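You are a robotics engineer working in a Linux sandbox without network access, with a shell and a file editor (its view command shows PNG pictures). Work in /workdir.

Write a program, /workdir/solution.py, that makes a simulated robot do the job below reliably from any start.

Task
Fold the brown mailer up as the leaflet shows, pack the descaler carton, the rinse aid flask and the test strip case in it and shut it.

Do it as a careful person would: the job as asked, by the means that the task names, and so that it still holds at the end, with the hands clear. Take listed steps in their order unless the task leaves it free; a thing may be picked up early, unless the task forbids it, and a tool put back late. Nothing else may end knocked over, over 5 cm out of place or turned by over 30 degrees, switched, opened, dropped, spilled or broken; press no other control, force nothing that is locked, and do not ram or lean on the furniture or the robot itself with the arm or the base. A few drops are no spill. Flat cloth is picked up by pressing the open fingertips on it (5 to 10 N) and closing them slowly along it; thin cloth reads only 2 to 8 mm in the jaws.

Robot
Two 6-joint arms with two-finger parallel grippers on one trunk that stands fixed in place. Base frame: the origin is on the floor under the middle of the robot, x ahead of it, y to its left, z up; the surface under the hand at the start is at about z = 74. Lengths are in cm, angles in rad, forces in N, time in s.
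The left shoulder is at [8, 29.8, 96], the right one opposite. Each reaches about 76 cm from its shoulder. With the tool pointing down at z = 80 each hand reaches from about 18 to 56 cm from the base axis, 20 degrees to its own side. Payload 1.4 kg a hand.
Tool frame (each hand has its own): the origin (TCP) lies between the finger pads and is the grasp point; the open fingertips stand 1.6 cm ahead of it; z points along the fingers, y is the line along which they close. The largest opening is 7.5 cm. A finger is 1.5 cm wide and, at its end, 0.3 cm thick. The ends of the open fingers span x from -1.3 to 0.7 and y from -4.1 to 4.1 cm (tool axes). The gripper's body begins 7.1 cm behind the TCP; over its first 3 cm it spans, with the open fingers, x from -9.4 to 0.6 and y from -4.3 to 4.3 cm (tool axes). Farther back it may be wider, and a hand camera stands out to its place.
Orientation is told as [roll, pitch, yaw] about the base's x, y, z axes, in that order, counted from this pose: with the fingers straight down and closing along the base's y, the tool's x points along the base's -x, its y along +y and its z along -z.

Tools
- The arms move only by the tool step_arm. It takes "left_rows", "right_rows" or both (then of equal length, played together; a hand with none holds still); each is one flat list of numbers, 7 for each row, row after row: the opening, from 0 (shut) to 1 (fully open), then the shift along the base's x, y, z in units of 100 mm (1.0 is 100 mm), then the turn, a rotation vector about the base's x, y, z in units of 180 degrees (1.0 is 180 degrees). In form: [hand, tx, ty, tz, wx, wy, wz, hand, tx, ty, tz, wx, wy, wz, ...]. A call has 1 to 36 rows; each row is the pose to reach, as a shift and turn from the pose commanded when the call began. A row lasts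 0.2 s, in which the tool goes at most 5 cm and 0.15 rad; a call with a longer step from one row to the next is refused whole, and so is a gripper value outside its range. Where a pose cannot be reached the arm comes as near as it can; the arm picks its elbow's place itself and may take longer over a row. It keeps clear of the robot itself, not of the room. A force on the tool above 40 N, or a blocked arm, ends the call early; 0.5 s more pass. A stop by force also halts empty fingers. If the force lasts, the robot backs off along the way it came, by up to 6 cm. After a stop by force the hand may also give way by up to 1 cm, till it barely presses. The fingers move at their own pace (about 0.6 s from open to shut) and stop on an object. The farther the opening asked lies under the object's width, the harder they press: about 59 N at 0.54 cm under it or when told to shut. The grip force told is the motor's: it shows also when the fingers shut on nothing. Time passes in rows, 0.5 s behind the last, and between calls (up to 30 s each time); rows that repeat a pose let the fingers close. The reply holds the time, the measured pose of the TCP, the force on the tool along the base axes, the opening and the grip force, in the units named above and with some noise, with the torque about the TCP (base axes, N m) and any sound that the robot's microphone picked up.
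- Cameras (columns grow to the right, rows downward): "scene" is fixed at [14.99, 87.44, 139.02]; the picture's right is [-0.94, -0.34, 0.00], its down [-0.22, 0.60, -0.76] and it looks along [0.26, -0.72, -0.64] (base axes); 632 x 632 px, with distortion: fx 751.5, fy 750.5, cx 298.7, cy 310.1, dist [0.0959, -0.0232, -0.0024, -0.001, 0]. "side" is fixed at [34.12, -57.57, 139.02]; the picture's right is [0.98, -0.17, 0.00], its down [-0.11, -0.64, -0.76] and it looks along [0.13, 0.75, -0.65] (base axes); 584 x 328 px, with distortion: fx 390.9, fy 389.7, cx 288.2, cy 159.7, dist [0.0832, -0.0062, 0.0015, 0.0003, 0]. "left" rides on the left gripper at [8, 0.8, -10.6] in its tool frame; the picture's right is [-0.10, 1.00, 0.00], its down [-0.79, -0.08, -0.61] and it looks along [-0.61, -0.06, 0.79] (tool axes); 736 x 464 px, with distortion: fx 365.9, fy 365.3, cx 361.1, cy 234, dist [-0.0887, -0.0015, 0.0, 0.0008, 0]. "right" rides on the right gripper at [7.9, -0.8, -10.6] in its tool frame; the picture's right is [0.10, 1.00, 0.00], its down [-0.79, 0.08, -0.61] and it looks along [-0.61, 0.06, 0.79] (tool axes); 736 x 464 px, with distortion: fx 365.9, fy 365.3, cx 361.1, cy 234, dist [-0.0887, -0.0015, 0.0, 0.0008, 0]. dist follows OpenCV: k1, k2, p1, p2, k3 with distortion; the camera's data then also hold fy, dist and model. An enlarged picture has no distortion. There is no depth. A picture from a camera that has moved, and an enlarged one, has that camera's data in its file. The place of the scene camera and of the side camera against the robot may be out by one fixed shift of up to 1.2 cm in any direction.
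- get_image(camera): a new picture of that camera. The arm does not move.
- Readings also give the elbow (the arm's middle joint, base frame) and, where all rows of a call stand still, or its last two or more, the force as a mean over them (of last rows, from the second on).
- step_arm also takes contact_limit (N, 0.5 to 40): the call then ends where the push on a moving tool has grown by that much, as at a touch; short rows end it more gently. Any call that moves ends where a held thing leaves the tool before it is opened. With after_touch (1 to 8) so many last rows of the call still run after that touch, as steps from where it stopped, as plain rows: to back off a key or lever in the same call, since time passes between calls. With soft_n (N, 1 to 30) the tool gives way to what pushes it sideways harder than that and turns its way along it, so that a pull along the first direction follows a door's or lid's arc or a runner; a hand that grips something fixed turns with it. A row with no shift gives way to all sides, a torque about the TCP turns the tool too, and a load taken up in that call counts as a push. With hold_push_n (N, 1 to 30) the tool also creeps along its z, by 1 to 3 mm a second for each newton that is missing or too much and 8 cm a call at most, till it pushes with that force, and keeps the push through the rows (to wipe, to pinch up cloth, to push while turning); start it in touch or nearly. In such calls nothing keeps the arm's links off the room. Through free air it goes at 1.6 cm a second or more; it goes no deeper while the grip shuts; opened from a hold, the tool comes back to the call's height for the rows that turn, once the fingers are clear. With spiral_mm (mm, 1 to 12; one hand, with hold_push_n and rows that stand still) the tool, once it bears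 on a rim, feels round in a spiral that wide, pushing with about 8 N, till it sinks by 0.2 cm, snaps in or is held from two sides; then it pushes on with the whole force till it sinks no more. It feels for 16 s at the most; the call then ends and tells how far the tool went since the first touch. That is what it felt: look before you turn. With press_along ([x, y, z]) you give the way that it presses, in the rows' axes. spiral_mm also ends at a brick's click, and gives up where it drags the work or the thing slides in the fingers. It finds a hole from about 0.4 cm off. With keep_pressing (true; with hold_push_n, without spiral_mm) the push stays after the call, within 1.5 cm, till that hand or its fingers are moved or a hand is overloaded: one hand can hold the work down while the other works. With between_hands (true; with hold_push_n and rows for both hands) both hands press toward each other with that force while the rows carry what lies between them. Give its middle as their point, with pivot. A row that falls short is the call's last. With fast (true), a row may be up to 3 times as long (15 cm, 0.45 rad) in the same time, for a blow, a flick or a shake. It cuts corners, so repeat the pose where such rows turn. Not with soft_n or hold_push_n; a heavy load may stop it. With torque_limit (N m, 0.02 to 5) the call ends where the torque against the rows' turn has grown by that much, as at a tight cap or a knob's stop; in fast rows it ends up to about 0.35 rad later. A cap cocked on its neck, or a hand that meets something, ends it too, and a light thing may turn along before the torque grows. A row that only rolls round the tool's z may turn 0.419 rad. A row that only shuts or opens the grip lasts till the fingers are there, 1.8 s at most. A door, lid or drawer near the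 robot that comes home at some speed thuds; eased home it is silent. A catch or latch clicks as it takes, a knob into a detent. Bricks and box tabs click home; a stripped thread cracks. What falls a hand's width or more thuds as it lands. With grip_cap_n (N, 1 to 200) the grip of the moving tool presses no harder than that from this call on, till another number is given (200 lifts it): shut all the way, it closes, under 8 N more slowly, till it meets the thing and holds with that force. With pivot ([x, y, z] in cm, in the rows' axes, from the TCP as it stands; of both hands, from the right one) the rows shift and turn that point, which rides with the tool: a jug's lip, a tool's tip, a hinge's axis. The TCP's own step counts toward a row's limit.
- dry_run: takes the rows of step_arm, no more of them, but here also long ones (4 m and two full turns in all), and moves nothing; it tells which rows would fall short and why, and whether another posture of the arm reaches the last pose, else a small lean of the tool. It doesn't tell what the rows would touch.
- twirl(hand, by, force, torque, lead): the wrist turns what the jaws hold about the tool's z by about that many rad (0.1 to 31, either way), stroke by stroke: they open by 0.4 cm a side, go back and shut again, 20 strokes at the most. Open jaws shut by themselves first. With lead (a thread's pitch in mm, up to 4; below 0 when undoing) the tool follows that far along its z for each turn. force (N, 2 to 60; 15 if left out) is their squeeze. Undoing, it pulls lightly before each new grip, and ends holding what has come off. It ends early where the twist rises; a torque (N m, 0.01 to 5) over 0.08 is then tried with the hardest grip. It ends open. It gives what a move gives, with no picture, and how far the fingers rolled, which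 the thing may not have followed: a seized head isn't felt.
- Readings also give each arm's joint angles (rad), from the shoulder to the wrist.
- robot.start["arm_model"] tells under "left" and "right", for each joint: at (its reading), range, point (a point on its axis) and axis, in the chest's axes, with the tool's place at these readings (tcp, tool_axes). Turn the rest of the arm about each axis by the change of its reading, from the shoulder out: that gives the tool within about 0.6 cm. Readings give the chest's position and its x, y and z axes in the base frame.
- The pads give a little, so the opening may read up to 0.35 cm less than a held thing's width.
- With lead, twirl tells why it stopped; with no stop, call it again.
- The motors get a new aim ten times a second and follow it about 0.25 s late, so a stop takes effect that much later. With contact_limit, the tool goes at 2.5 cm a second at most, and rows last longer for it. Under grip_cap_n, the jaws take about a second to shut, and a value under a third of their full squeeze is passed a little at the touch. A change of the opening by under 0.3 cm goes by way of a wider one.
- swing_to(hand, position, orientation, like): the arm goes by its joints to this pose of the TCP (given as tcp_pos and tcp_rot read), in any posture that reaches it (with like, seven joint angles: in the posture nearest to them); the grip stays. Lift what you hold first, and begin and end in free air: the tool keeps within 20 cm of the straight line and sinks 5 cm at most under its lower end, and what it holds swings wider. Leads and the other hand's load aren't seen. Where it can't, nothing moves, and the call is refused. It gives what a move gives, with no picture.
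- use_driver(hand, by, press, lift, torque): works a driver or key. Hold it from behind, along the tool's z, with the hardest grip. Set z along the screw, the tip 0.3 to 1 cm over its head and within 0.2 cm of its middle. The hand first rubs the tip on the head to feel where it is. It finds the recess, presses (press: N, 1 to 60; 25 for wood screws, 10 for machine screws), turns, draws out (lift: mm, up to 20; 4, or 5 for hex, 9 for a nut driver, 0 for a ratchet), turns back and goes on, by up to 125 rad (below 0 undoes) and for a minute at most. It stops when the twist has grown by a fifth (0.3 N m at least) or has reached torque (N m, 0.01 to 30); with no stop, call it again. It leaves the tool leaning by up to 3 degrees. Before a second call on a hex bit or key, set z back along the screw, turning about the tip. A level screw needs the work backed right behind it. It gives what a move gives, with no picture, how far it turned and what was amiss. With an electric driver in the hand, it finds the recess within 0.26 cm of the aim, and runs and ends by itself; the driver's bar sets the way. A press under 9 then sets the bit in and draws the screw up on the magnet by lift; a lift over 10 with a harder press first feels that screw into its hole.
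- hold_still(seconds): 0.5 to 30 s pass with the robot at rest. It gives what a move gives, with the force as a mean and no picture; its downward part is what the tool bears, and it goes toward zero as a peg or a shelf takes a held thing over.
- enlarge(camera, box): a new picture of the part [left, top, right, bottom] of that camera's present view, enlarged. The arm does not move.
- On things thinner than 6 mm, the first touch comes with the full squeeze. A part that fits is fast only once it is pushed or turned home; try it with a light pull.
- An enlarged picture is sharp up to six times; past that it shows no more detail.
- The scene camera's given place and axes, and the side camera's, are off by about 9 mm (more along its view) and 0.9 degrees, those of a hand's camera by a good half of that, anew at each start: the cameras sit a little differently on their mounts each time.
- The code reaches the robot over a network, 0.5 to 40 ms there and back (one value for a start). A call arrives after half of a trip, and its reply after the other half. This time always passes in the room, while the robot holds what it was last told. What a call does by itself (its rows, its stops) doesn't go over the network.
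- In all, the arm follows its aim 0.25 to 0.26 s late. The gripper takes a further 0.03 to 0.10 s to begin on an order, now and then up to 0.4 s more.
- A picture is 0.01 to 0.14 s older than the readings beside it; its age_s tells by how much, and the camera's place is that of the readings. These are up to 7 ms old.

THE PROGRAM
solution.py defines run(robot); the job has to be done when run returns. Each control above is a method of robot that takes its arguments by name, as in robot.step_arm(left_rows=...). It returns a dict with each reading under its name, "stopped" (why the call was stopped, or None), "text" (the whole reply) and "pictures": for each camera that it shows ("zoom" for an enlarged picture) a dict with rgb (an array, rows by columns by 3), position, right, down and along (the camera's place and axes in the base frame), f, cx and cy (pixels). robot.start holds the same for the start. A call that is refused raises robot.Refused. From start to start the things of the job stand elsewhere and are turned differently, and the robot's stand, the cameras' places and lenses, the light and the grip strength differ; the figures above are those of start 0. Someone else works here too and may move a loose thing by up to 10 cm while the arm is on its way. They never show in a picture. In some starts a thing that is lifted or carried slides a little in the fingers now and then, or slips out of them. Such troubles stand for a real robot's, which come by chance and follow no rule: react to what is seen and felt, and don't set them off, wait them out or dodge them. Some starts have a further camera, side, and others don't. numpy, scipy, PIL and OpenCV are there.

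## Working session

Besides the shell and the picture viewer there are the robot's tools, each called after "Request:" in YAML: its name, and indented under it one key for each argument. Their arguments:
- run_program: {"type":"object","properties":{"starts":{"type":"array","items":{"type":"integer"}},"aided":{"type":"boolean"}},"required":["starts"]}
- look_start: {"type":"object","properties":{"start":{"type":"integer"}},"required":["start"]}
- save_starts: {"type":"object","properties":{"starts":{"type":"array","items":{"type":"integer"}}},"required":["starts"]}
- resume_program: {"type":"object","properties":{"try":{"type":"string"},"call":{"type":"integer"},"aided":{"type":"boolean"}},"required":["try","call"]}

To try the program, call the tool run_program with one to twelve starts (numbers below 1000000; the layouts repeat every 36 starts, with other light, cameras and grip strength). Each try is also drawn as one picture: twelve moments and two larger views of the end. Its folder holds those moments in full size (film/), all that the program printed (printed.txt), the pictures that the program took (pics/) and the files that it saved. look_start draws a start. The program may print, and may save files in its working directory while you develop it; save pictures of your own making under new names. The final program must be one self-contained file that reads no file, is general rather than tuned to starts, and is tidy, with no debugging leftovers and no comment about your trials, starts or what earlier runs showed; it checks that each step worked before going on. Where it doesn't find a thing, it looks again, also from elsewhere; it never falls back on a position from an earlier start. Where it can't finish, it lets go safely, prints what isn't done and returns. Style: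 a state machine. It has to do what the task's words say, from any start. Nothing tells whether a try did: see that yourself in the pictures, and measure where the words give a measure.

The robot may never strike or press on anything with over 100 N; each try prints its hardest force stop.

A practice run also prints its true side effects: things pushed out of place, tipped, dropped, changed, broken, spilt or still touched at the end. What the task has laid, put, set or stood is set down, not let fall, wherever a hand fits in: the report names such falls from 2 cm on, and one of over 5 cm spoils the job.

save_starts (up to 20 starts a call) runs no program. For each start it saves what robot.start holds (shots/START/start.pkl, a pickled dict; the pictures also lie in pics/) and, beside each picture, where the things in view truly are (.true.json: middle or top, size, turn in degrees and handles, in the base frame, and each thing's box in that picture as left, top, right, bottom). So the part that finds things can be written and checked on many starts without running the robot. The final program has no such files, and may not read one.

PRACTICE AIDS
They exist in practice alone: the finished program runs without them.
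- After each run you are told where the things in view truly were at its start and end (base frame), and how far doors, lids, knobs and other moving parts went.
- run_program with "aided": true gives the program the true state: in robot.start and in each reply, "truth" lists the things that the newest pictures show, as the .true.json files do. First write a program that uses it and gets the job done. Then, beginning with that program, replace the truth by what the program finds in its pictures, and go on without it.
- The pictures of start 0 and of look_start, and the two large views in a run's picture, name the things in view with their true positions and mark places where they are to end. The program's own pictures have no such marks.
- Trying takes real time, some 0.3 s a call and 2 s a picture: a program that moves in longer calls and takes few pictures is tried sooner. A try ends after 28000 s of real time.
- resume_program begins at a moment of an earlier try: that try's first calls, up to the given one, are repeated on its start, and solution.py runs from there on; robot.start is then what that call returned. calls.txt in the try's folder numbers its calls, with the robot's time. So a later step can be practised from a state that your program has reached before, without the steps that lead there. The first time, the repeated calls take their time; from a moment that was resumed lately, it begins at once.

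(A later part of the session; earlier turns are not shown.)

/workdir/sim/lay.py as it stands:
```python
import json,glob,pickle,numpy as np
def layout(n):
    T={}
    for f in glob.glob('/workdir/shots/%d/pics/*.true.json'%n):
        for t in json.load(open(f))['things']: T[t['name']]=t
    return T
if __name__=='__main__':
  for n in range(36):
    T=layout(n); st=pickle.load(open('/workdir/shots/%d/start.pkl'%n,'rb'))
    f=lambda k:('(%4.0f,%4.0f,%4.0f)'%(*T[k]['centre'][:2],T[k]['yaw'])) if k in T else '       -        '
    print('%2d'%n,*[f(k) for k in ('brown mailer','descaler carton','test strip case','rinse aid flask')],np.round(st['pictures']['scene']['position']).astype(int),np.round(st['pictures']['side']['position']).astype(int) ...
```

```bash
cd /workdir; cat dev/base.py; cat dev/tap.py; cat dev/mk.py
```

```text
import numpy as np, cv2, pickle, time
from scipy.spatial.transform import Rotation as Ro
np.set_printoptions(precision=2,suppress=True,linewidth=170)
D=np.pi/180
A=lambda *v: np.array(v,float)
def rot(v): return Ro.from_rotvec(np.asarray(v,float)).as_matrix()
def rvec(R): return Ro.from_matrix(R).as_rotvec()
def Rx(a): return rot([a*D,0,0])
def Ry(a): return rot([0,a*D,0])
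def Rz(a): return rot([0,0,a*D])
def unit(v): v=np.asarray(v,float); return v/np.linalg.norm(v)
DOWN=np.diag([-1.,1,-1])
def from_rpy(r): return Ro.from_euler('xyz',r).as_matrix()@DOWN
def to_rpy(R): return Ro.from_matrix(R@DOWN).as_euler('xyz')
def aim(z,tail):
    z=unit(z); x=-np.asarray(tail,float); x=unit(x-z*(x@z)); return np.c_[x,np.cross(z,x),z]
HANDS=('left','right')
SIDE={'left':1,'right':-1}
LO=A(-2.58,-1.53,0.04,-1.535,0.04,-2.058); HI=A(3.01,2.05,3.05,1.535,3.10,2.058)
FORE=np.hypot(24.5,6.0); FORE_A=np.arctan2(6.0,24.5)
def ik(h,p,R):
    """six joint angles (mirror-free signs as read) or None"""
    sg=SIDE[h]; W=p-4.4*R[:,0]-16.63*R[:,2]-A(6,30*sg,96)
    a=np.arctan2(W[1],W[0]); u=A(np.cos(a),np.sin(a),0); n=A(-u[1],u[0],0)
    z=R[:,2]; b=np.arcsin(np.clip(z@n,-1,1)); ph=np.arctan2(-(z@u),-z[2])
    r=np.hypot(W[0],W[1])-2+7.4*np.sin(ph); e=W[2]+7.4*np.cos(ph); d=np.hypot(r,e)
    c=(d*d+26.4**2-FORE**2)/(2*d*26.4)
    if abs(c)>1: return None
    q2=np.arctan2(r,e)-np.arccos(c)
    q3=np.arctan2(r-26.4*np.sin(q2),e-26.4*np.cos(q2))+FORE_A-q2
    R5=rot(A(0,0,a))@rot(A(0,ph,0))@rot(A(b,0,0))@DOWN; M=R5.T@R
    g=np.arctan2(M[1,0],M[0,0])
    return A(-sg*a,q2,q3,ph+np.pi-q2-q3,np.pi/2+sg*b,-sg*g)
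def fk(h,q):
    sg=SIDE[h]; a=-sg*q[0]; ph=q[1]+q[2]+q[3]-np.pi; Y=rot(A(0,0,a))
    f=q[1]+q[2]-FORE_A
    W=A(2+26.4*np.sin(q[1])+FORE*np.sin(f)-7.4*np.sin(ph),0,26.4*np.cos(q[1])+FORE*np.cos(f)-7.4*np.cos(ph))
    R=Y@rot(A(0,ph,0))@rot(A(sg*(q[4]-np.pi/2),0,0))@DOWN@rot(A(0,0,-sg*q[5]))
    return A(6,30*sg,96)+Y@W+4.4*R[:,0]+16.63*R[:,2],R
def margin(h,p,R):
    q=ik(h,p,R)
    return -9 if q is None else min((q-LO).min(),(HI-q).min(),q[2]-FORE_A-0.2)
KP=A(80,80,80,10,10,10)
class Rig:
    def __init__(s,robot):
        s.robot=robot; s.r=robot.start; s.log=[]; s.quiet=False
        if 'left_tcp_pos' not in s.r: s.r=robot.hold_still(seconds=0.5)
        s.off={h:np.zeros(6) for h in HANDS}; s.cap={h:200 for h in HANDS}
        s.cmd={h:s.read(h) for h in HANDS}; s.des=dict(s.cmd); s.grip={h:min(1,s.r[h+'_gripper_width']/7.5) for h in HANDS}
        s.band={h:np.array([[-.25,-1.3,-1.0,-.9,-.6,-.6],[.25,1.3,.8,.9,.6,.6]])*D for h in HANDS}
        s.dirn={h:np.zeros(6) for h in HANDS}; s.push={h:np.zeros(6) for h in HANDS}
    def read(s,h): return A(*s.r[h+'_tcp_pos']),from_rpy(s.r[h+'_tcp_rot'])
    def pose(s,h): return fk(h,s.q(h))
    def force(s,h): return A(*s.r[h+'_force'])
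    def q(s,h): return np.delete(A(*s.r[h+'_joint angles']),2)+s.off[h]
    def comp(s,h,q,w=None):
        w=s.push[h] if w is None else w
        if w.any(): q=q+(jac(h,q).T@A(*(w[:3]/100),*w[3:]))/KP
        lo,hi=s.band[h]; return fk(h,np.clip(q-s.off[h]+(lo+hi)/2+(hi-lo)/2*s.dirn[h],LO,HI))
    def send(s,seq,kw={}):
        hs=list(seq); N=len(seq[hs[0]])
        for a in range(0,N,36):
            args={}
            for h in hs:
                p0,R0=s.cmd[h]
                args[h+'_rows']=[float(x) for p,R,g in seq[h][a:a+36] for x in (min(1,max(0,g)),*((p-p0)/10),*(rvec(R@R0.T)/np.pi))]
            s.r=s.robot.step_arm(**args,**kw)
            for h in hs:
                p,R,g=seq[h][a:a+36][-1]; s.cmd[h]=(p,R); s.grip[h]=g
            s.log.append((s.r['t'],{h:(s.cmd[h],s.des[h],s.q(h),A(*s.force(h),*s.r[h+'_torque'])) for h in HANDS}))
            extra=[l for l in s.r['text'].split('\n') if not l.startswith(('t:','left_','right_','chest','left joints','right joints','stops so far'))]
            if extra: print('  !!',s.r['t'],' | '.join(extra))
            if s.r['stopped'] or 'out of reach' in s.r['text']:
                for h in hs: s.cmd[h]=s.read(h); s.des[h]=s.pose(h); s.dirn[h][:]=0; s.push[h]=np.zeros(6)
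                return False
        return True
    def play(s,step=2.5,turn=0.1,hold=0,kw={},free=False,**paths):
        """paths: hand -> list of (p,R,grip), same length; played together"""
        hs=list(paths); seq={h:[] for h in hs}; last={h:(*s.des[h],s.grip[h],s.push[h]) for h in hs}
        for k in range(len(paths[hs[0]])):
            n=1; tg={}
            for h in hs:
                p,R,g,w=(*paths[h][k],np.zeros(6))[:4]; p0,R0,g0,w0=last[h]
                tg[h]=(p0 if p is None else np.asarray(p,float),R0 if R is None else R,g0 if g is None else g,w0 if w is None else w)
                n=max(n,int(np.ceil(np.linalg.norm(tg[h][3][:3]-w0[:3])/4-1e-6)))
                n=max(n,int(np.ceil(np.linalg.norm(tg[h][0]-p0)/step-1e-6)),int(np.ceil(np.linalg.norm(rvec(tg[h][1]@R0.T))/turn-1e-6)))
            for h in hs:
                p,R,g,f=tg[h]; p0,R0,g0,f0=last[h]; w=rvec(R@R0.T)
                for i in range(1,n+1): seq[h].append((p0+(p-p0)*i/n,rot(w*i/n)@R0,g0+(g-g0)*i/n,f0+(f-f0)*i/n))
                last[h]=tg[h]
        for h in hs:
            for p,R,g,f in seq[h]:
                if margin(h,p,R)<0: raise RuntimeError('out of reach %s %s %s'%(h,p,ik(h,p,R)))
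        out={}; q_before={h:s.q(h) for h in hs}
        for h in hs:
            q0=ik(h,*s.des[h]); out[h]=[]
            for p,R,g,f in seq[h]:
                q=ik(h,p,R); s.dirn[h]=np.clip(s.dirn[h]+np.clip((q-q0)/(0.15*D),-1,1),-1,1); q0=q
                out[h].append((*s.comp(h,q,f),g))
            out[h]+=[out[h][-1]]*hold
            s.des[h]=seq[h][-1][:2]; s.push[h]=seq[h][-1][3]
        ok=s.send(out,kw)
        if ok and free:
            for h in hs: s.learn(h,q_before[h])
        return ok
    def learn(s,h,q0):
        q=s.q(h); e=ik(h,*s.cmd[h])+s.off[h]-q
        for j in range(6):
            d=s.dirn[h][j]
            if abs(d)>0.99 and ((q[j]-q0[j])*d>0.1*D or (e[j]-s.band[h][int(d>0),j])*d>0) and abs(e[j])<2.5*D:
                s.band[h][int(d>0),j]+=0.6*(e[j]-s.band[h][int(d>0),j])
    def dry(s,**paths):
        args={}
        for h in paths:
            p0,R0=s.cmd[h]; args[h+'_rows']=[float(x) for p,R,g in paths[h] for x in (g,*((p-p0)/10),*(rvec(R@R0.T)/np.pi))]
        return s.robot.dry_run(**args)['text']
    def go(s,h,p=None,R=None,g=None,**k): return s.play(**{h:[(p,R,g,None)]},**k)
    def travel(s,h,p,R,g=None,**k):
        q0=ik(h,*s.des[h]); q1=ik(h,p,R)
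        if margin(h,p,R)<0: raise RuntimeError('out of reach %s %s %s'%(h,p,q1))
        n=int(max(np.abs(q1-q0).max()/0.11,np.linalg.norm(p-s.des[h][0])/3.5))+1
        return s.play(**{h:[(*fk(h,q0+(q1-q0)*i/n),g) for i in range(1,n+1)]},step=4.4,turn=0.135,**k)
    def err(s,h):
        pm,Rm=s.pose(h); p,R=s.des[h]; return p-pm,rvec(R@Rm.T)
    def settle(s,*hs,tol=0.15,n=4):
        for i in range(n):
            todo=[h for h in hs if np.linalg.norm(s.err(h)[0])>tol]
            if not todo: break
            q0={h:s.q(h) for h in todo}; seq={}
            for h in todo:
                q=ik(h,*s.des[h]); e=q-q0[h]
                s.dirn[h]=np.where(abs(e)>A(.06,.08,.08,.15,.15,.4)*D,np.sign(e),s.dirn[h]*0.5)
                seq[h]=[(*s.comp(h,q),s.grip[h])]*2
            s.send(seq)
            for h in todo: s.learn(h,q0[h])
    def show(s,h,tag=''):
        p,R=s.pose(h); e,w=s.err(h); print(tag,'t%.1f'%s.r['t'],h[0],'p',p,'err',e,'w',np.round(w/D,1),'F',s.force(h),'g',s.r[h+'_gripper_width'])
    def pic(s,c):
        r=s.robot.get_image(camera=c); s.truth=r.get('truth'); return r['pictures'][c]
    def zoom(s,c,P,rad):
        k=s.robot.start['pictures'].get(c) or s.pic(c)
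        q=np.asarray(P)-k['position']; z=q@k['along']
        u=k['cx']+k['f']*q@k['right']/z; v=k['cy']+k['f']*q@k['down']/z; d=k['f']*rad/z
        H,W=k['rgb'].shape[:2]
        r=s.robot.enlarge(camera=c,box=[int(max(u-d,0)),int(max(v-d,0)),int(min(u+d,W)),int(min(v+d,H))]); s.truth=r.get('truth')
        return r['pictures']['zoom']
def things(r):
    t=r['truth'] if isinstance(r,dict) and 'truth' in r else r
    if isinstance(t,dict): t=t['things']
    return {x['name'].replace('brown mailer ','').replace('brown ',''):x for x in t}
def angles(r):
    T=things(r); m=T.get('mailer')
    ab=lambda n:''.join(w[0] for w in n.split()).upper()
    return (('%s y%s t%s '%(m['centre'],m['yaw'],m['tilt'])) if m else '')+' '.join('%s=%.0f'%(ab(n),T[n]['now']) for n in sorted(T) if 'now' in T[n])

class Frame:
    def __init__(s,c,yaw): s.c=A(c[0],c[1],74.0); s.R=Rz(yaw); s.yaw=yaw
    def P(s,*v): return s.c+s.R@A(*v)
    def V(s,*v): return s.R@A(*v)
    def tool(s,tip,z,tail,g=0,off=(0,0,1.6),f=(0,0,0)):
        R=aim(s.V(*z),s.V(*tail)); F=s.V(*f); return s.P(*tip)-R@A(*off),R,g,A(*F,*np.cross(R@A(*off)/100,F))
def truth_frame(r):
    m=things(r)['mailer']; return Frame(m['centre'],m['yaw'])
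sn=lambda a:np.sin(a*D); cs=lambda a:np.cos(a*D)
def project(k,P):
    q=np.asarray(P,float)-k['position']; z=q@k['along']; z=np.where(z>0.5,z,np.nan)
    x=q@k['right']/z; y=q@k['down']/z
    if 'dist' in k:
        k1,k2,p1,p2,k3=k['dist']; r2=x*x+y*y; r2=np.where(r2<2.2,r2,np.nan); s=1+r2*(k1+r2*(k2+r2*k3))
        x,y=x*s+2*p1*x*y+p2*(r2+2*x*x),y*s+p1*(r2+2*y*y)+2*p2*x*y
    return np.stack([k['cx']+k['f']*x,k['cy']+k.get('fy',k['f'])*y],-1)
def rays(k,uv):
    uv=np.asarray(uv,float); x=(uv[...,0]-k['cx'])/k['f']; y=(uv[...,1]-k['cy'])/k.get('fy',k['f'])
    if 'dist' in k:
        k1,k2,p1,p2,k3=k['dist']; a,b=x,y
        for _ in range(8):
            r2=x*x+y*y; s=1+r2*(k1+r2*(k2+r2*k3))
            x,y=(a-2*p1*x*y-p2*(r2+2*x*x))/s,(b-p1*(r2+2*y*y)-2*p2*x*y)/s
    return x[...,None]*k['right']+y[...,None]*k['down']+k['along']
def on_plane(k,uv,z):
    d=rays(k,uv); return k['position']+d*((z-k['position'][2])/d[...,2])[...,None]
def sample(k,P):
    uv=np.nan_to_num(project(k,P),nan=-99).astype(np.float32)
    return cv2.remap(k['rgb'],uv[...,0],uv[...,1],cv2.INTER_LINEAR)
def jac(h,q,off=(0,0,0)):
    """6x6: tip velocity (cm) and turn (rad) per joint rad"""
    p0,R0=fk(h,q); J=np.zeros((6,6))
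    for j in range(6):
        d=np.zeros(6); d[j]=1e-5; p,R=fk(h,q+d)
        J[:3,j]=(p+R@A(*off)-p0-R0@A(*off))/1e-5; J[3:,j]=rvec(R@R0.T)/1e-5
    return J
class Tap:
    """dev: counts calls, saves and restores checkpoints"""
    def __init__(s,robot): s._r=robot; s.n=0; s.start=robot.start; s.Refused=robot.Refused
    def __getattr__(s,k):
        f=getattr(s._r,k)
        def call(**kw): s.n+=1; return f(**kw)
        return call
def checkpoint(s,name):
    if not isinstance(s.robot,Tap): return
    G={k:v for k,v in s.G.__dict__.items() if k not in('robot','r','log','truth')}; J={k:v for k,v in s.__dict__.items() if k not in('robot','G','F')}
    pickle.dump(dict(n=s.robot.n,t=s.G.r['t'],G=G,J=J,F=(s.F.c,s.F.yaw),name=name),open('cp_%s.pkl'%name,'wb'))
def begin(robot):
    import base64
    s=Job(Tap(robot))
    if STATE:
        d=pickle.loads(base64.b64decode(STATE)); s.G.__dict__.update(d['G']); s.__dict__.update(d['J']); s.robot.n+=d['n']; s.F=Frame(*d['F'])
        print('resumed',d['name'],d['t'],s.G.r['t'])
    else: s.G.off={'left':A(-0.49,-0.5,0.67,-0.31,-0.21,-0.12)*D,'right':A(-0.6,-0.52,0.48,-0.13,-0.97,0.41)*D}
    return s
import sys,glob,base64,pickle
src=''.join(open('/workdir/dev/%s.py'%f).read() for f in sys.argv[1].split()+['tap']); st=''
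if len(sys.argv)>2:
    f,=glob.glob('/workdir/runs/%s*/cp_%s.pkl'%(sys.argv[2],sys.argv[3])); b=open(f,'rb').read(); st=base64.b64encode(b).decode(); d=pickle.loads(b)
    print(f.split('/')[-2],'call',d['n'],'t',d['t'],[l for l in open(f.rsplit('/',1)[0]+'/calls.txt') if l.startswith('%d '%d['n'])])
open('/workdir/solution.py','w').write(src+'STATE=%r\n'%st)
```

```bash
cd /workdir; cat dev/p4.py; cat dev/e8.py
```

```text
X,Y,Z=np.eye(3)
HAND={1:'right',-1:'left'}
OTHER={'left':'right','right':'left'}
def way(o,a): return o*cs(a)+Z*sn(a)
LEAN=[25]
def W(tip,z,tail,g=0,f=(0,0,0),jaw=None,lean=None):
    """waypoint in the box frame; jaw: direction of the finger whose tip is placed"""
    lean=LEAN[0] if lean is None else lean; R=aim(z,tail)@Ry(-lean); off=A(0.6*np.sign(lean),0 if jaw is None else np.sign(R[:,1]@jaw)*3.75*g,1.6)
    return A(*tip)-R@off,R,g,A(*f,*np.cross(R@off/100,f))
def world(F,path): return [(F.c+F.R@p,F.R@R,g,A(*F.R@w[:3],*F.R@w[3:])) for p,R,g,w in path]
def worst(h,F,path):
    m=9
    for p,R,g,w in world(F,path):
        m=min(m,margin(h,p,R))
        if m<0: break
    return m
def edge_lift(H,o,L,tail,e0=80,depth=2.5,lean=None,pre=6,gap=1.0):
    """the outer finger's inner face lifts the flap's edge and stands it up"""
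    g=(7.5-gap-1.2)/7.5
    def w(a,e,bite,f,out=0,up=0,g=g): return W(H+0.15*Z+way(o,a)*L-bite*way(o,e)+out*o+up*Z,-way(o,e),tail,g,f,jaw=o,lean=lean)
    N=np.zeros(3); e=86
    over=[w(0,e,0.15,N,gap,6,1),w(0,e,0.15,N,gap,0.8,1)]
    press=[w(0,e,0.15,-3*Z,gap,0,1),w(0,e,0.15,-10*Z,gap,0,1)]
    slide=[w(0,e,0.15,-10*Z,-0.6)]
    lift=[w(0,e,0.15,-8*Z-pre*o,-0.3)]+[w(a,np.interp(a,(0,30),(e,e0)),0.15,-pre*min(1,(80-a)/40)*way(o,a)+a/35*way(o,a+90)) for a in (4,10,18,27,36,46,58)]
    stand=[w(a,e,b,-f*way(o,a)+2.5*way(o,a+90),0.15) for a,e,b,f in ((70,e0,depth*0.3,1),(80,e0,depth*0.7,0),(88,88,depth,0))]
    shut=[w(88,88,depth,N,0.15,g=0)]
    return over,press,slide,lift,stand,shut
def turned(path,about,Q,shift=0):
    return [(about+Q@(p-about)+shift,Q@R,g,A(*Q@w[:3],*Q@w[3:])) for p,R,g,w in path]
def loaded(w,f,m=(0,0,0)): return w[0],w[1],w[2],A(*f,*m)
class Job:
    def __init__(s,robot):
        s.G=Rig(robot); s.robot=robot; s.F=truth_frame(s.G.r); s.held={}; s.shots=True
    def look(s,h=None): s.F=truth_frame(s.G.r) if 'mailer' in things(s.G.r) else s.F
    def mark(s,tag):
        print('%-10s'%tag,'t%.0f'%s.G.r['t'],' '.join(w for w in angles(s.G.r).split() if not w.endswith(('=0','=-0'))),'F',s.G.force('left'),s.G.force('right'),'g',*[s.G.r[h+'_gripper_'+k] for h in HANDS for k in('width','force')])
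        if type(s.robot).__name__=='Sim': s.robot.snap(tag); s.robot.report()
    def shot(s,cams=('scene','side'),at=(0,3,5),rad=22):
        if type(s.robot).__name__!='Sim' and s.shots:
            for c in cams: s.G.zoom(c,s.F.P(*at),rad)
    def move(s,h,path,**k): return s.G.play(**{h:world(s.F,path)},**k)
    def wait(s,t): s.G.r=s.robot.hold_still(seconds=t)
    def park(s,h):
        p,R=s.G.des[h]; s.G.go(h,A(p[0],p[1],max(p[2],88)),R); s.G.travel(h,A(30,34*SIDE[h],96),DOWN)
    def over(s,h,w):
        (p,R,g,_),=world(s.F,[w]); s.G.travel(h,A(p[0],p[1],max(p[2],86)),R,g)
    def hold(s,h,P,tail,lean=28,f=22,e=None):
        w=lambda up,f=0:W(A(*P,0.3+up),-Z,tail,1,-f*Z,lean=lean)
        s.over(h,w(12)); s.move(h,[w(10),w(0.8)],step=2,hold=1,free=True); s.move(h,[w(0,3),w(0,3),w(0,f)],step=0.4); s.held[h]=(P,tail,lean)
    def let_go(s,h):
        P,tail,lean=s.held.pop(h); w=lambda up:W(A(*P,0.3+up),-Z,tail,1,lean=lean); s.move(h,[w(0),w(1.5),w(12)],step=1.5)
    def lift(s,h,H,o,L,tail,**k):
        over,press,slide,lift,stand,shut=edge_lift(H,o,L,tail,**k); s.over(h,over[0]); s.move(h,over,hold=1,free=True)
        s.move(h,press,step=0.4); s.mark('down'); s.G.show(h); s.move(h,slide,step=0.4,hold=2); s.mark('slid'); s.G.show(h); s.move(h,lift[:3],step=1); s.mark('lifting'); s.G.show(h); s.move(h,lift[3:],step=1); s.mark('lifted'); s.G.show(h); s.move(h,stand,step=1); s.mark('stood'); s.G.show(h)
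        return shut
    def crank(s,h,grip,steps):
        C=A(0,12.3,0.15); path=[]
        for w,l,down in steps:
            k=(0.317*(0.47*w+5)+0.29*(0.47*(w-l)+5))*D/0.069
            p,=turned([grip],C,Rx(l),A(0,5.39,0.15)+6.91*way(Y,w)-C); f=k*way(Y,w+90)-down*way(Y,w); lid=A(0,5.39,0.15)+6.91*way(Y,w)
            path.append(loaded(p,f,np.cross((lid-p[0])/100,f)-0.29*(0.47*(w-l)+5)*D*X))
        s.move(h,path,step=1)
def work(s):
    s.park('left'); s.park('right')
    s.hold('left',(-5.5,-1.2),Y,28); checkpoint(s,'held'); s.shot(('side',),(3,16,2),11)
    shut=s.lift('right',A(8.72,17.6,0),X,6.0,Y,e0=80,depth=4,lean=32); s.move('right',shut,hold=4); s.mark('gripped'); checkpoint(s,'wing')
    if s.G.r['right_gripper_width']<0.1: return
    for st in ((15,0,0),(30,0,0),(50,5,0),(70,10,2),(90,15,4),(110,20,6)):
        s.crank('right',shut[0],[st]); s.mark('crank %d'%st[0])
    s.shot(); s.let_go('left')
    for st in ((125,22,6),(140,24,4),(152,25,3)):
        s.crank('right',shut[0],[st]); s.mark('crank %d'%st[0])
    s.shot(); s.wait(8); checkpoint(s,'over')
    s.crank('right',shut[0],[(135,25,3),(120,25,2),(105,25,0)]); s.mark('eased'); p,R=s.G.des['right']; s.G.go('right',p,R,0.3,hold=2); s.G.go('right',p-8*R[:,2],R); s.mark('back'); s.shot()
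def run(robot): work(begin(robot))
```

View /workdir/start0/pics/000_scene.png

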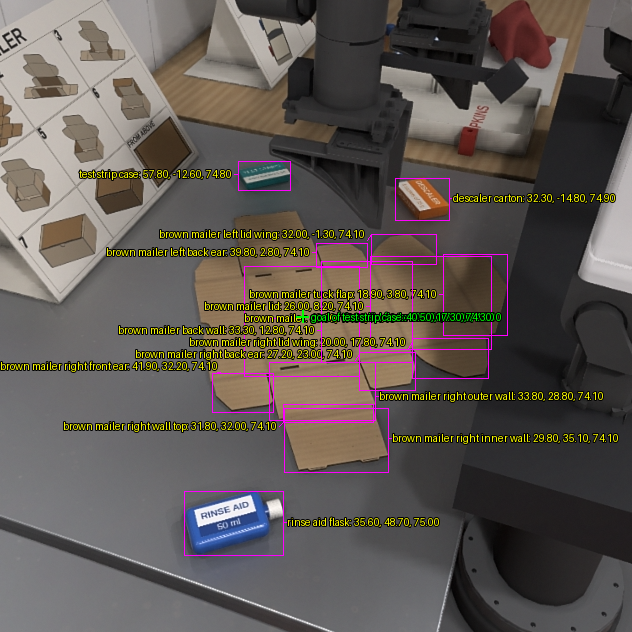

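```bash
cd /workdir; ls view data pics runs/019_start20 runs/019_start20/pics; cat runs/019_start20/printed.txt | tail -40; sim/run sim/lay.py | head -50
```

```text
data:
c20.pkl
c20_fit.pkl
c21.pkl
c21_fit.pkl

pics:

runs/019_start20:
calls.txt
cp_held.pkl
cp_wing.pkl
film
film.png
pics
printed.txt
solution.py

runs/019_start20/pics:
000_left.json
000_left.png
000_right.json
000_right.png
000_scene.json
000_scene.png
000_side.json
000_side.png
009_zoom.json
009_zoom.png

view:
a.png
b.png
down       t17 [41.6, -2.1, 74.1] y-83.0 t0 F [-3.4  2.6 26.7] [-2.4  0.5 14.2] g 7.5 0.1 7.5 0.1
 t17.3 r p [ 59.76 -11.92  75.96] err [ 0.44 -0.07 -0.03] w [ 0.1 -0.7 -0.1] F [-2.4  0.5 14.2] g 7.5
slid       t19 [41.6, -2.1, 74.1] y-83.0 t0 F [-3.   1.8 27.7] [-5.7 -2.7 13.5] g 7.5 0.0 5.33 1.2
 t18.6 r p [ 59.86 -12.2   75.93] err [ 0.28  0.7  -0.07] w [ 1.  -0.9  0.7] F [-5.7 -2.7 13.5] g 5.33
lifting    t20 [41.6, -2.1, 74.1] y-83.0 t0 F [-4.   3.7 28.8] [ 7.2 -1.2 -2.4] g 7.5 0.0 5.35 2.6
 t20.3 r p [ 59.92 -11.6   76.5 ] err [ 0.29 -0.46  0.49] w [ 0.1 -0.2 -0.7] F [ 7.2 -1.2 -2.4] g 5.35
lifted     t22 [41.7, -2.1, 74.1] y-83.0 t0 RLW=5 F [-3.1  1.8 26.1] [ 0.   0.5 -2.2] g 7.5 0.0 5.31 0.0
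 t22.2 r p [58.87 -8.26 79.67] err [ 1.02 -1.22  1.53] w [-0.8 -1.8 -1.5] F [ 0.   0.5 -2.2] g 5.31
stood      t24 [41.7, -2.1, 74.1] y-83.0 t0 RLW=5 F [-1.4  2.3 27.6] [-6.1 -3.5  0.1] g 7.5 0.0 5.31 0.0
 t24.0 r p [59.12 -4.12 78.41] err [ 0.39 -2.18 -0.49] w [-4.3  0.2 -2.1] F [-6.1 -3.5  0.1] g 5.31
gripped    t26 [41.7, -2.1, 74.1] y-83.0 t0 RLW=5 F [-3.   2.3 27. ] [ 6.   2.2 -0.6] g 7.5 0.0 0.0 40.2
 0 (  41,  18, 122) (  32, -15, 130) (  58, -13,-137) (  36,  49,-142) [ 15  87 139] [ 34 -58 139]
 1 (  30,  -1, -74) (  26, -24,-179) (  49, -32,  -3) (  35,  38,  48) [ 25  62 157] [ 82 -29 158]
 2 (  37,  19, -73) (  29, -22,-132) (  28,  -8,  64) (  43,  40,  20) [  3  78 139] [-27 134 180]
 3 (  36,   4, -19) (  37, -24,  20) (  50, -19,  56) (  23,  27, 118) [  6  68 133] [  9 -94 150]
 4 (  41,  -7, -96) (  67, -27, 160) (  54, -32, 150) (  38,  28,  13) [ 37 -75 154] [  4  56 137]
 5 (  42, -16, -94) (  52, -38,  28) (  65, -38,  87) (  65,  17, -40) [ 30  91 149] [ 16 169 192]
 6 (  33,  21,-132) (  34,  -8,   7) (  52, -12,-180) (  34,  48,  -6) [ 83 -10 160] [-13 -63 220]
 7 (  36,   7, -83) (  31, -24, -39) (  52, -18,  65) (  34,  41, -22) [ 23  73 147] [  7 144 173]
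 8 (  35,  -5, -48) (  20, -23,  27) (  31, -31,  55) (  40,  31,  75) [  7  99 154] [ 69  62 136]
 9 (  46,   9,-107) (  31, -25,-106) (  60, -19,-113) (  47,  37, 166) [ 27 -60 150] [ 24  97 173]
10 (  29,   7, -83) (  28, -25, 146) (  43, -18, -68) (  46,  30,-116) [ 29  77 135] [  6 -97 153]
11 (  43,   7,  98) (  33, -30, -22) (  63, -16, 179) (  30,  25, 117) [ 32 -78 133] [ 18  72 133]
12 (  45,  -2, -93) (  47, -33,  79) (  36, -32,  -9) (  39,  33,-144) [  1  68 187] [ 90 -33 161]
13 (  32,   0,-106) (  33, -30,  86) (  52, -23,  13) (  54,  23, -38) [ 30  57 149] [ 78 -64 137]
14 (  55,  -9,  56) (  40, -39,-177) (  73, -19,  13) (  55,  29, -37) [ 14 -71 141] [ -16 -126  182]
15 (  45,   9, -59) (  32, -27, -57) (  44, -25, -29) (  34,  37,-159) [   8 -101  153] [  5  75 135]
16 (  34,   2, -75) (  48, -22,  89) (  26, -20, 115) (  50,  37,-110) [ 37  82 134] [-16 136 172]
17 (  52,   5,  60) (  43, -29, -20) (  54, -18, 168) (  38,  37, -66) [ 45  67 152] [ 40 121 204]
18 (  42,  -5, -97) (  62, -38,  60) (  68, -25, 147) (  42,  28,-128) [ 30  40 162] [ 71 -51 162]
19 (  46,  -2, -77) (  38, -34, -10) (  38, -25,-149) (  64,  25,  17) [ 70  64 164] [  -6 -118  197]
20 (  42,  -2, -83) (  43, -38,-108) (  64, -34,  97) (  63,  20, 138) [   6 -138  176] [ 25 -76 139]
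21 (  37,   2, -85) (  55, -24, 103) (  46, -30,  65) (  56,  32,-153) [ 46 -75 153] [ 72  53 153]
22 (  32,  -2,-101) (  26, -36, -69) (  49, -27,-121) (  43,  23,  98) [   8 -111  156] [ 59  69 138]
23 (  43,   4,-106) (  43, -29,  89) (  34, -28,  84) (  40,  32,  17) [ -1  67 137] [  22 -108  154]
24 (  38, -11, -14) (  27, -37,-175) (  43, -34, -35) (  37,  27, -95) [  6 -71 150] [ 73  63 150]
25 (  33,   2, -92) (  34, -31, -30) (  51, -22,-117) (  39,  38, 126) [ 23 -88 182] [ 80  59 156]
26 (  34,   4, -83) (  45, -31, 161) (  56, -25, 126) (  52,  36, 130) [ 41  97 164] [-24 153 219]
27 (  40,   8, -69) (  43, -19,-176) (  61,  -8, 138) (  49,  49, 142) [ 42  84 143] [-11 131 188]
28 (  38,  10, -92) (  27, -12, -90) (  47, -11, 122) (  56,  36,-105) [ 70  58 159] [  6  61 159]
29 (  46,  17, 161) (  41, -18, -81) (  50, -19, 114) (  37,  43, 120) [ 24 -34 163] [ -6 -95 203]
30 (  28,   9, -96) (  28, -24, -81) (  40, -15,  48) (  38,  42, 139) [ 26  75 156] [ 20 -61 155]
31 (  39,   1,-143) (  34, -25,-138) (  51, -34,  92) (  35,  28, -53) [ 12 -96 160] [ 68  91 160]
32 (  33,  16, -95) (  34, -22,-112) (  54,  -7, -50) (  26,  42,-117) [ 34  75 149] [ 68 -48 149]
33 (  35,   0,-141) (  29, -29, -41) (  53, -31, -29) (  32,  27,  15) [  2  88 221] [ 40  51 161]
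34 (  46,   8,-106) (  38, -26, 139) (  52, -17, 112) (  48,  39,-174) [  8  72 135] [ 25 147 172]
35 (  28,   8, -88) (  33, -22,  76) (  51, -20,-170) (  45,  39, -64) [ 17  72 144] [-13 164 223]
```

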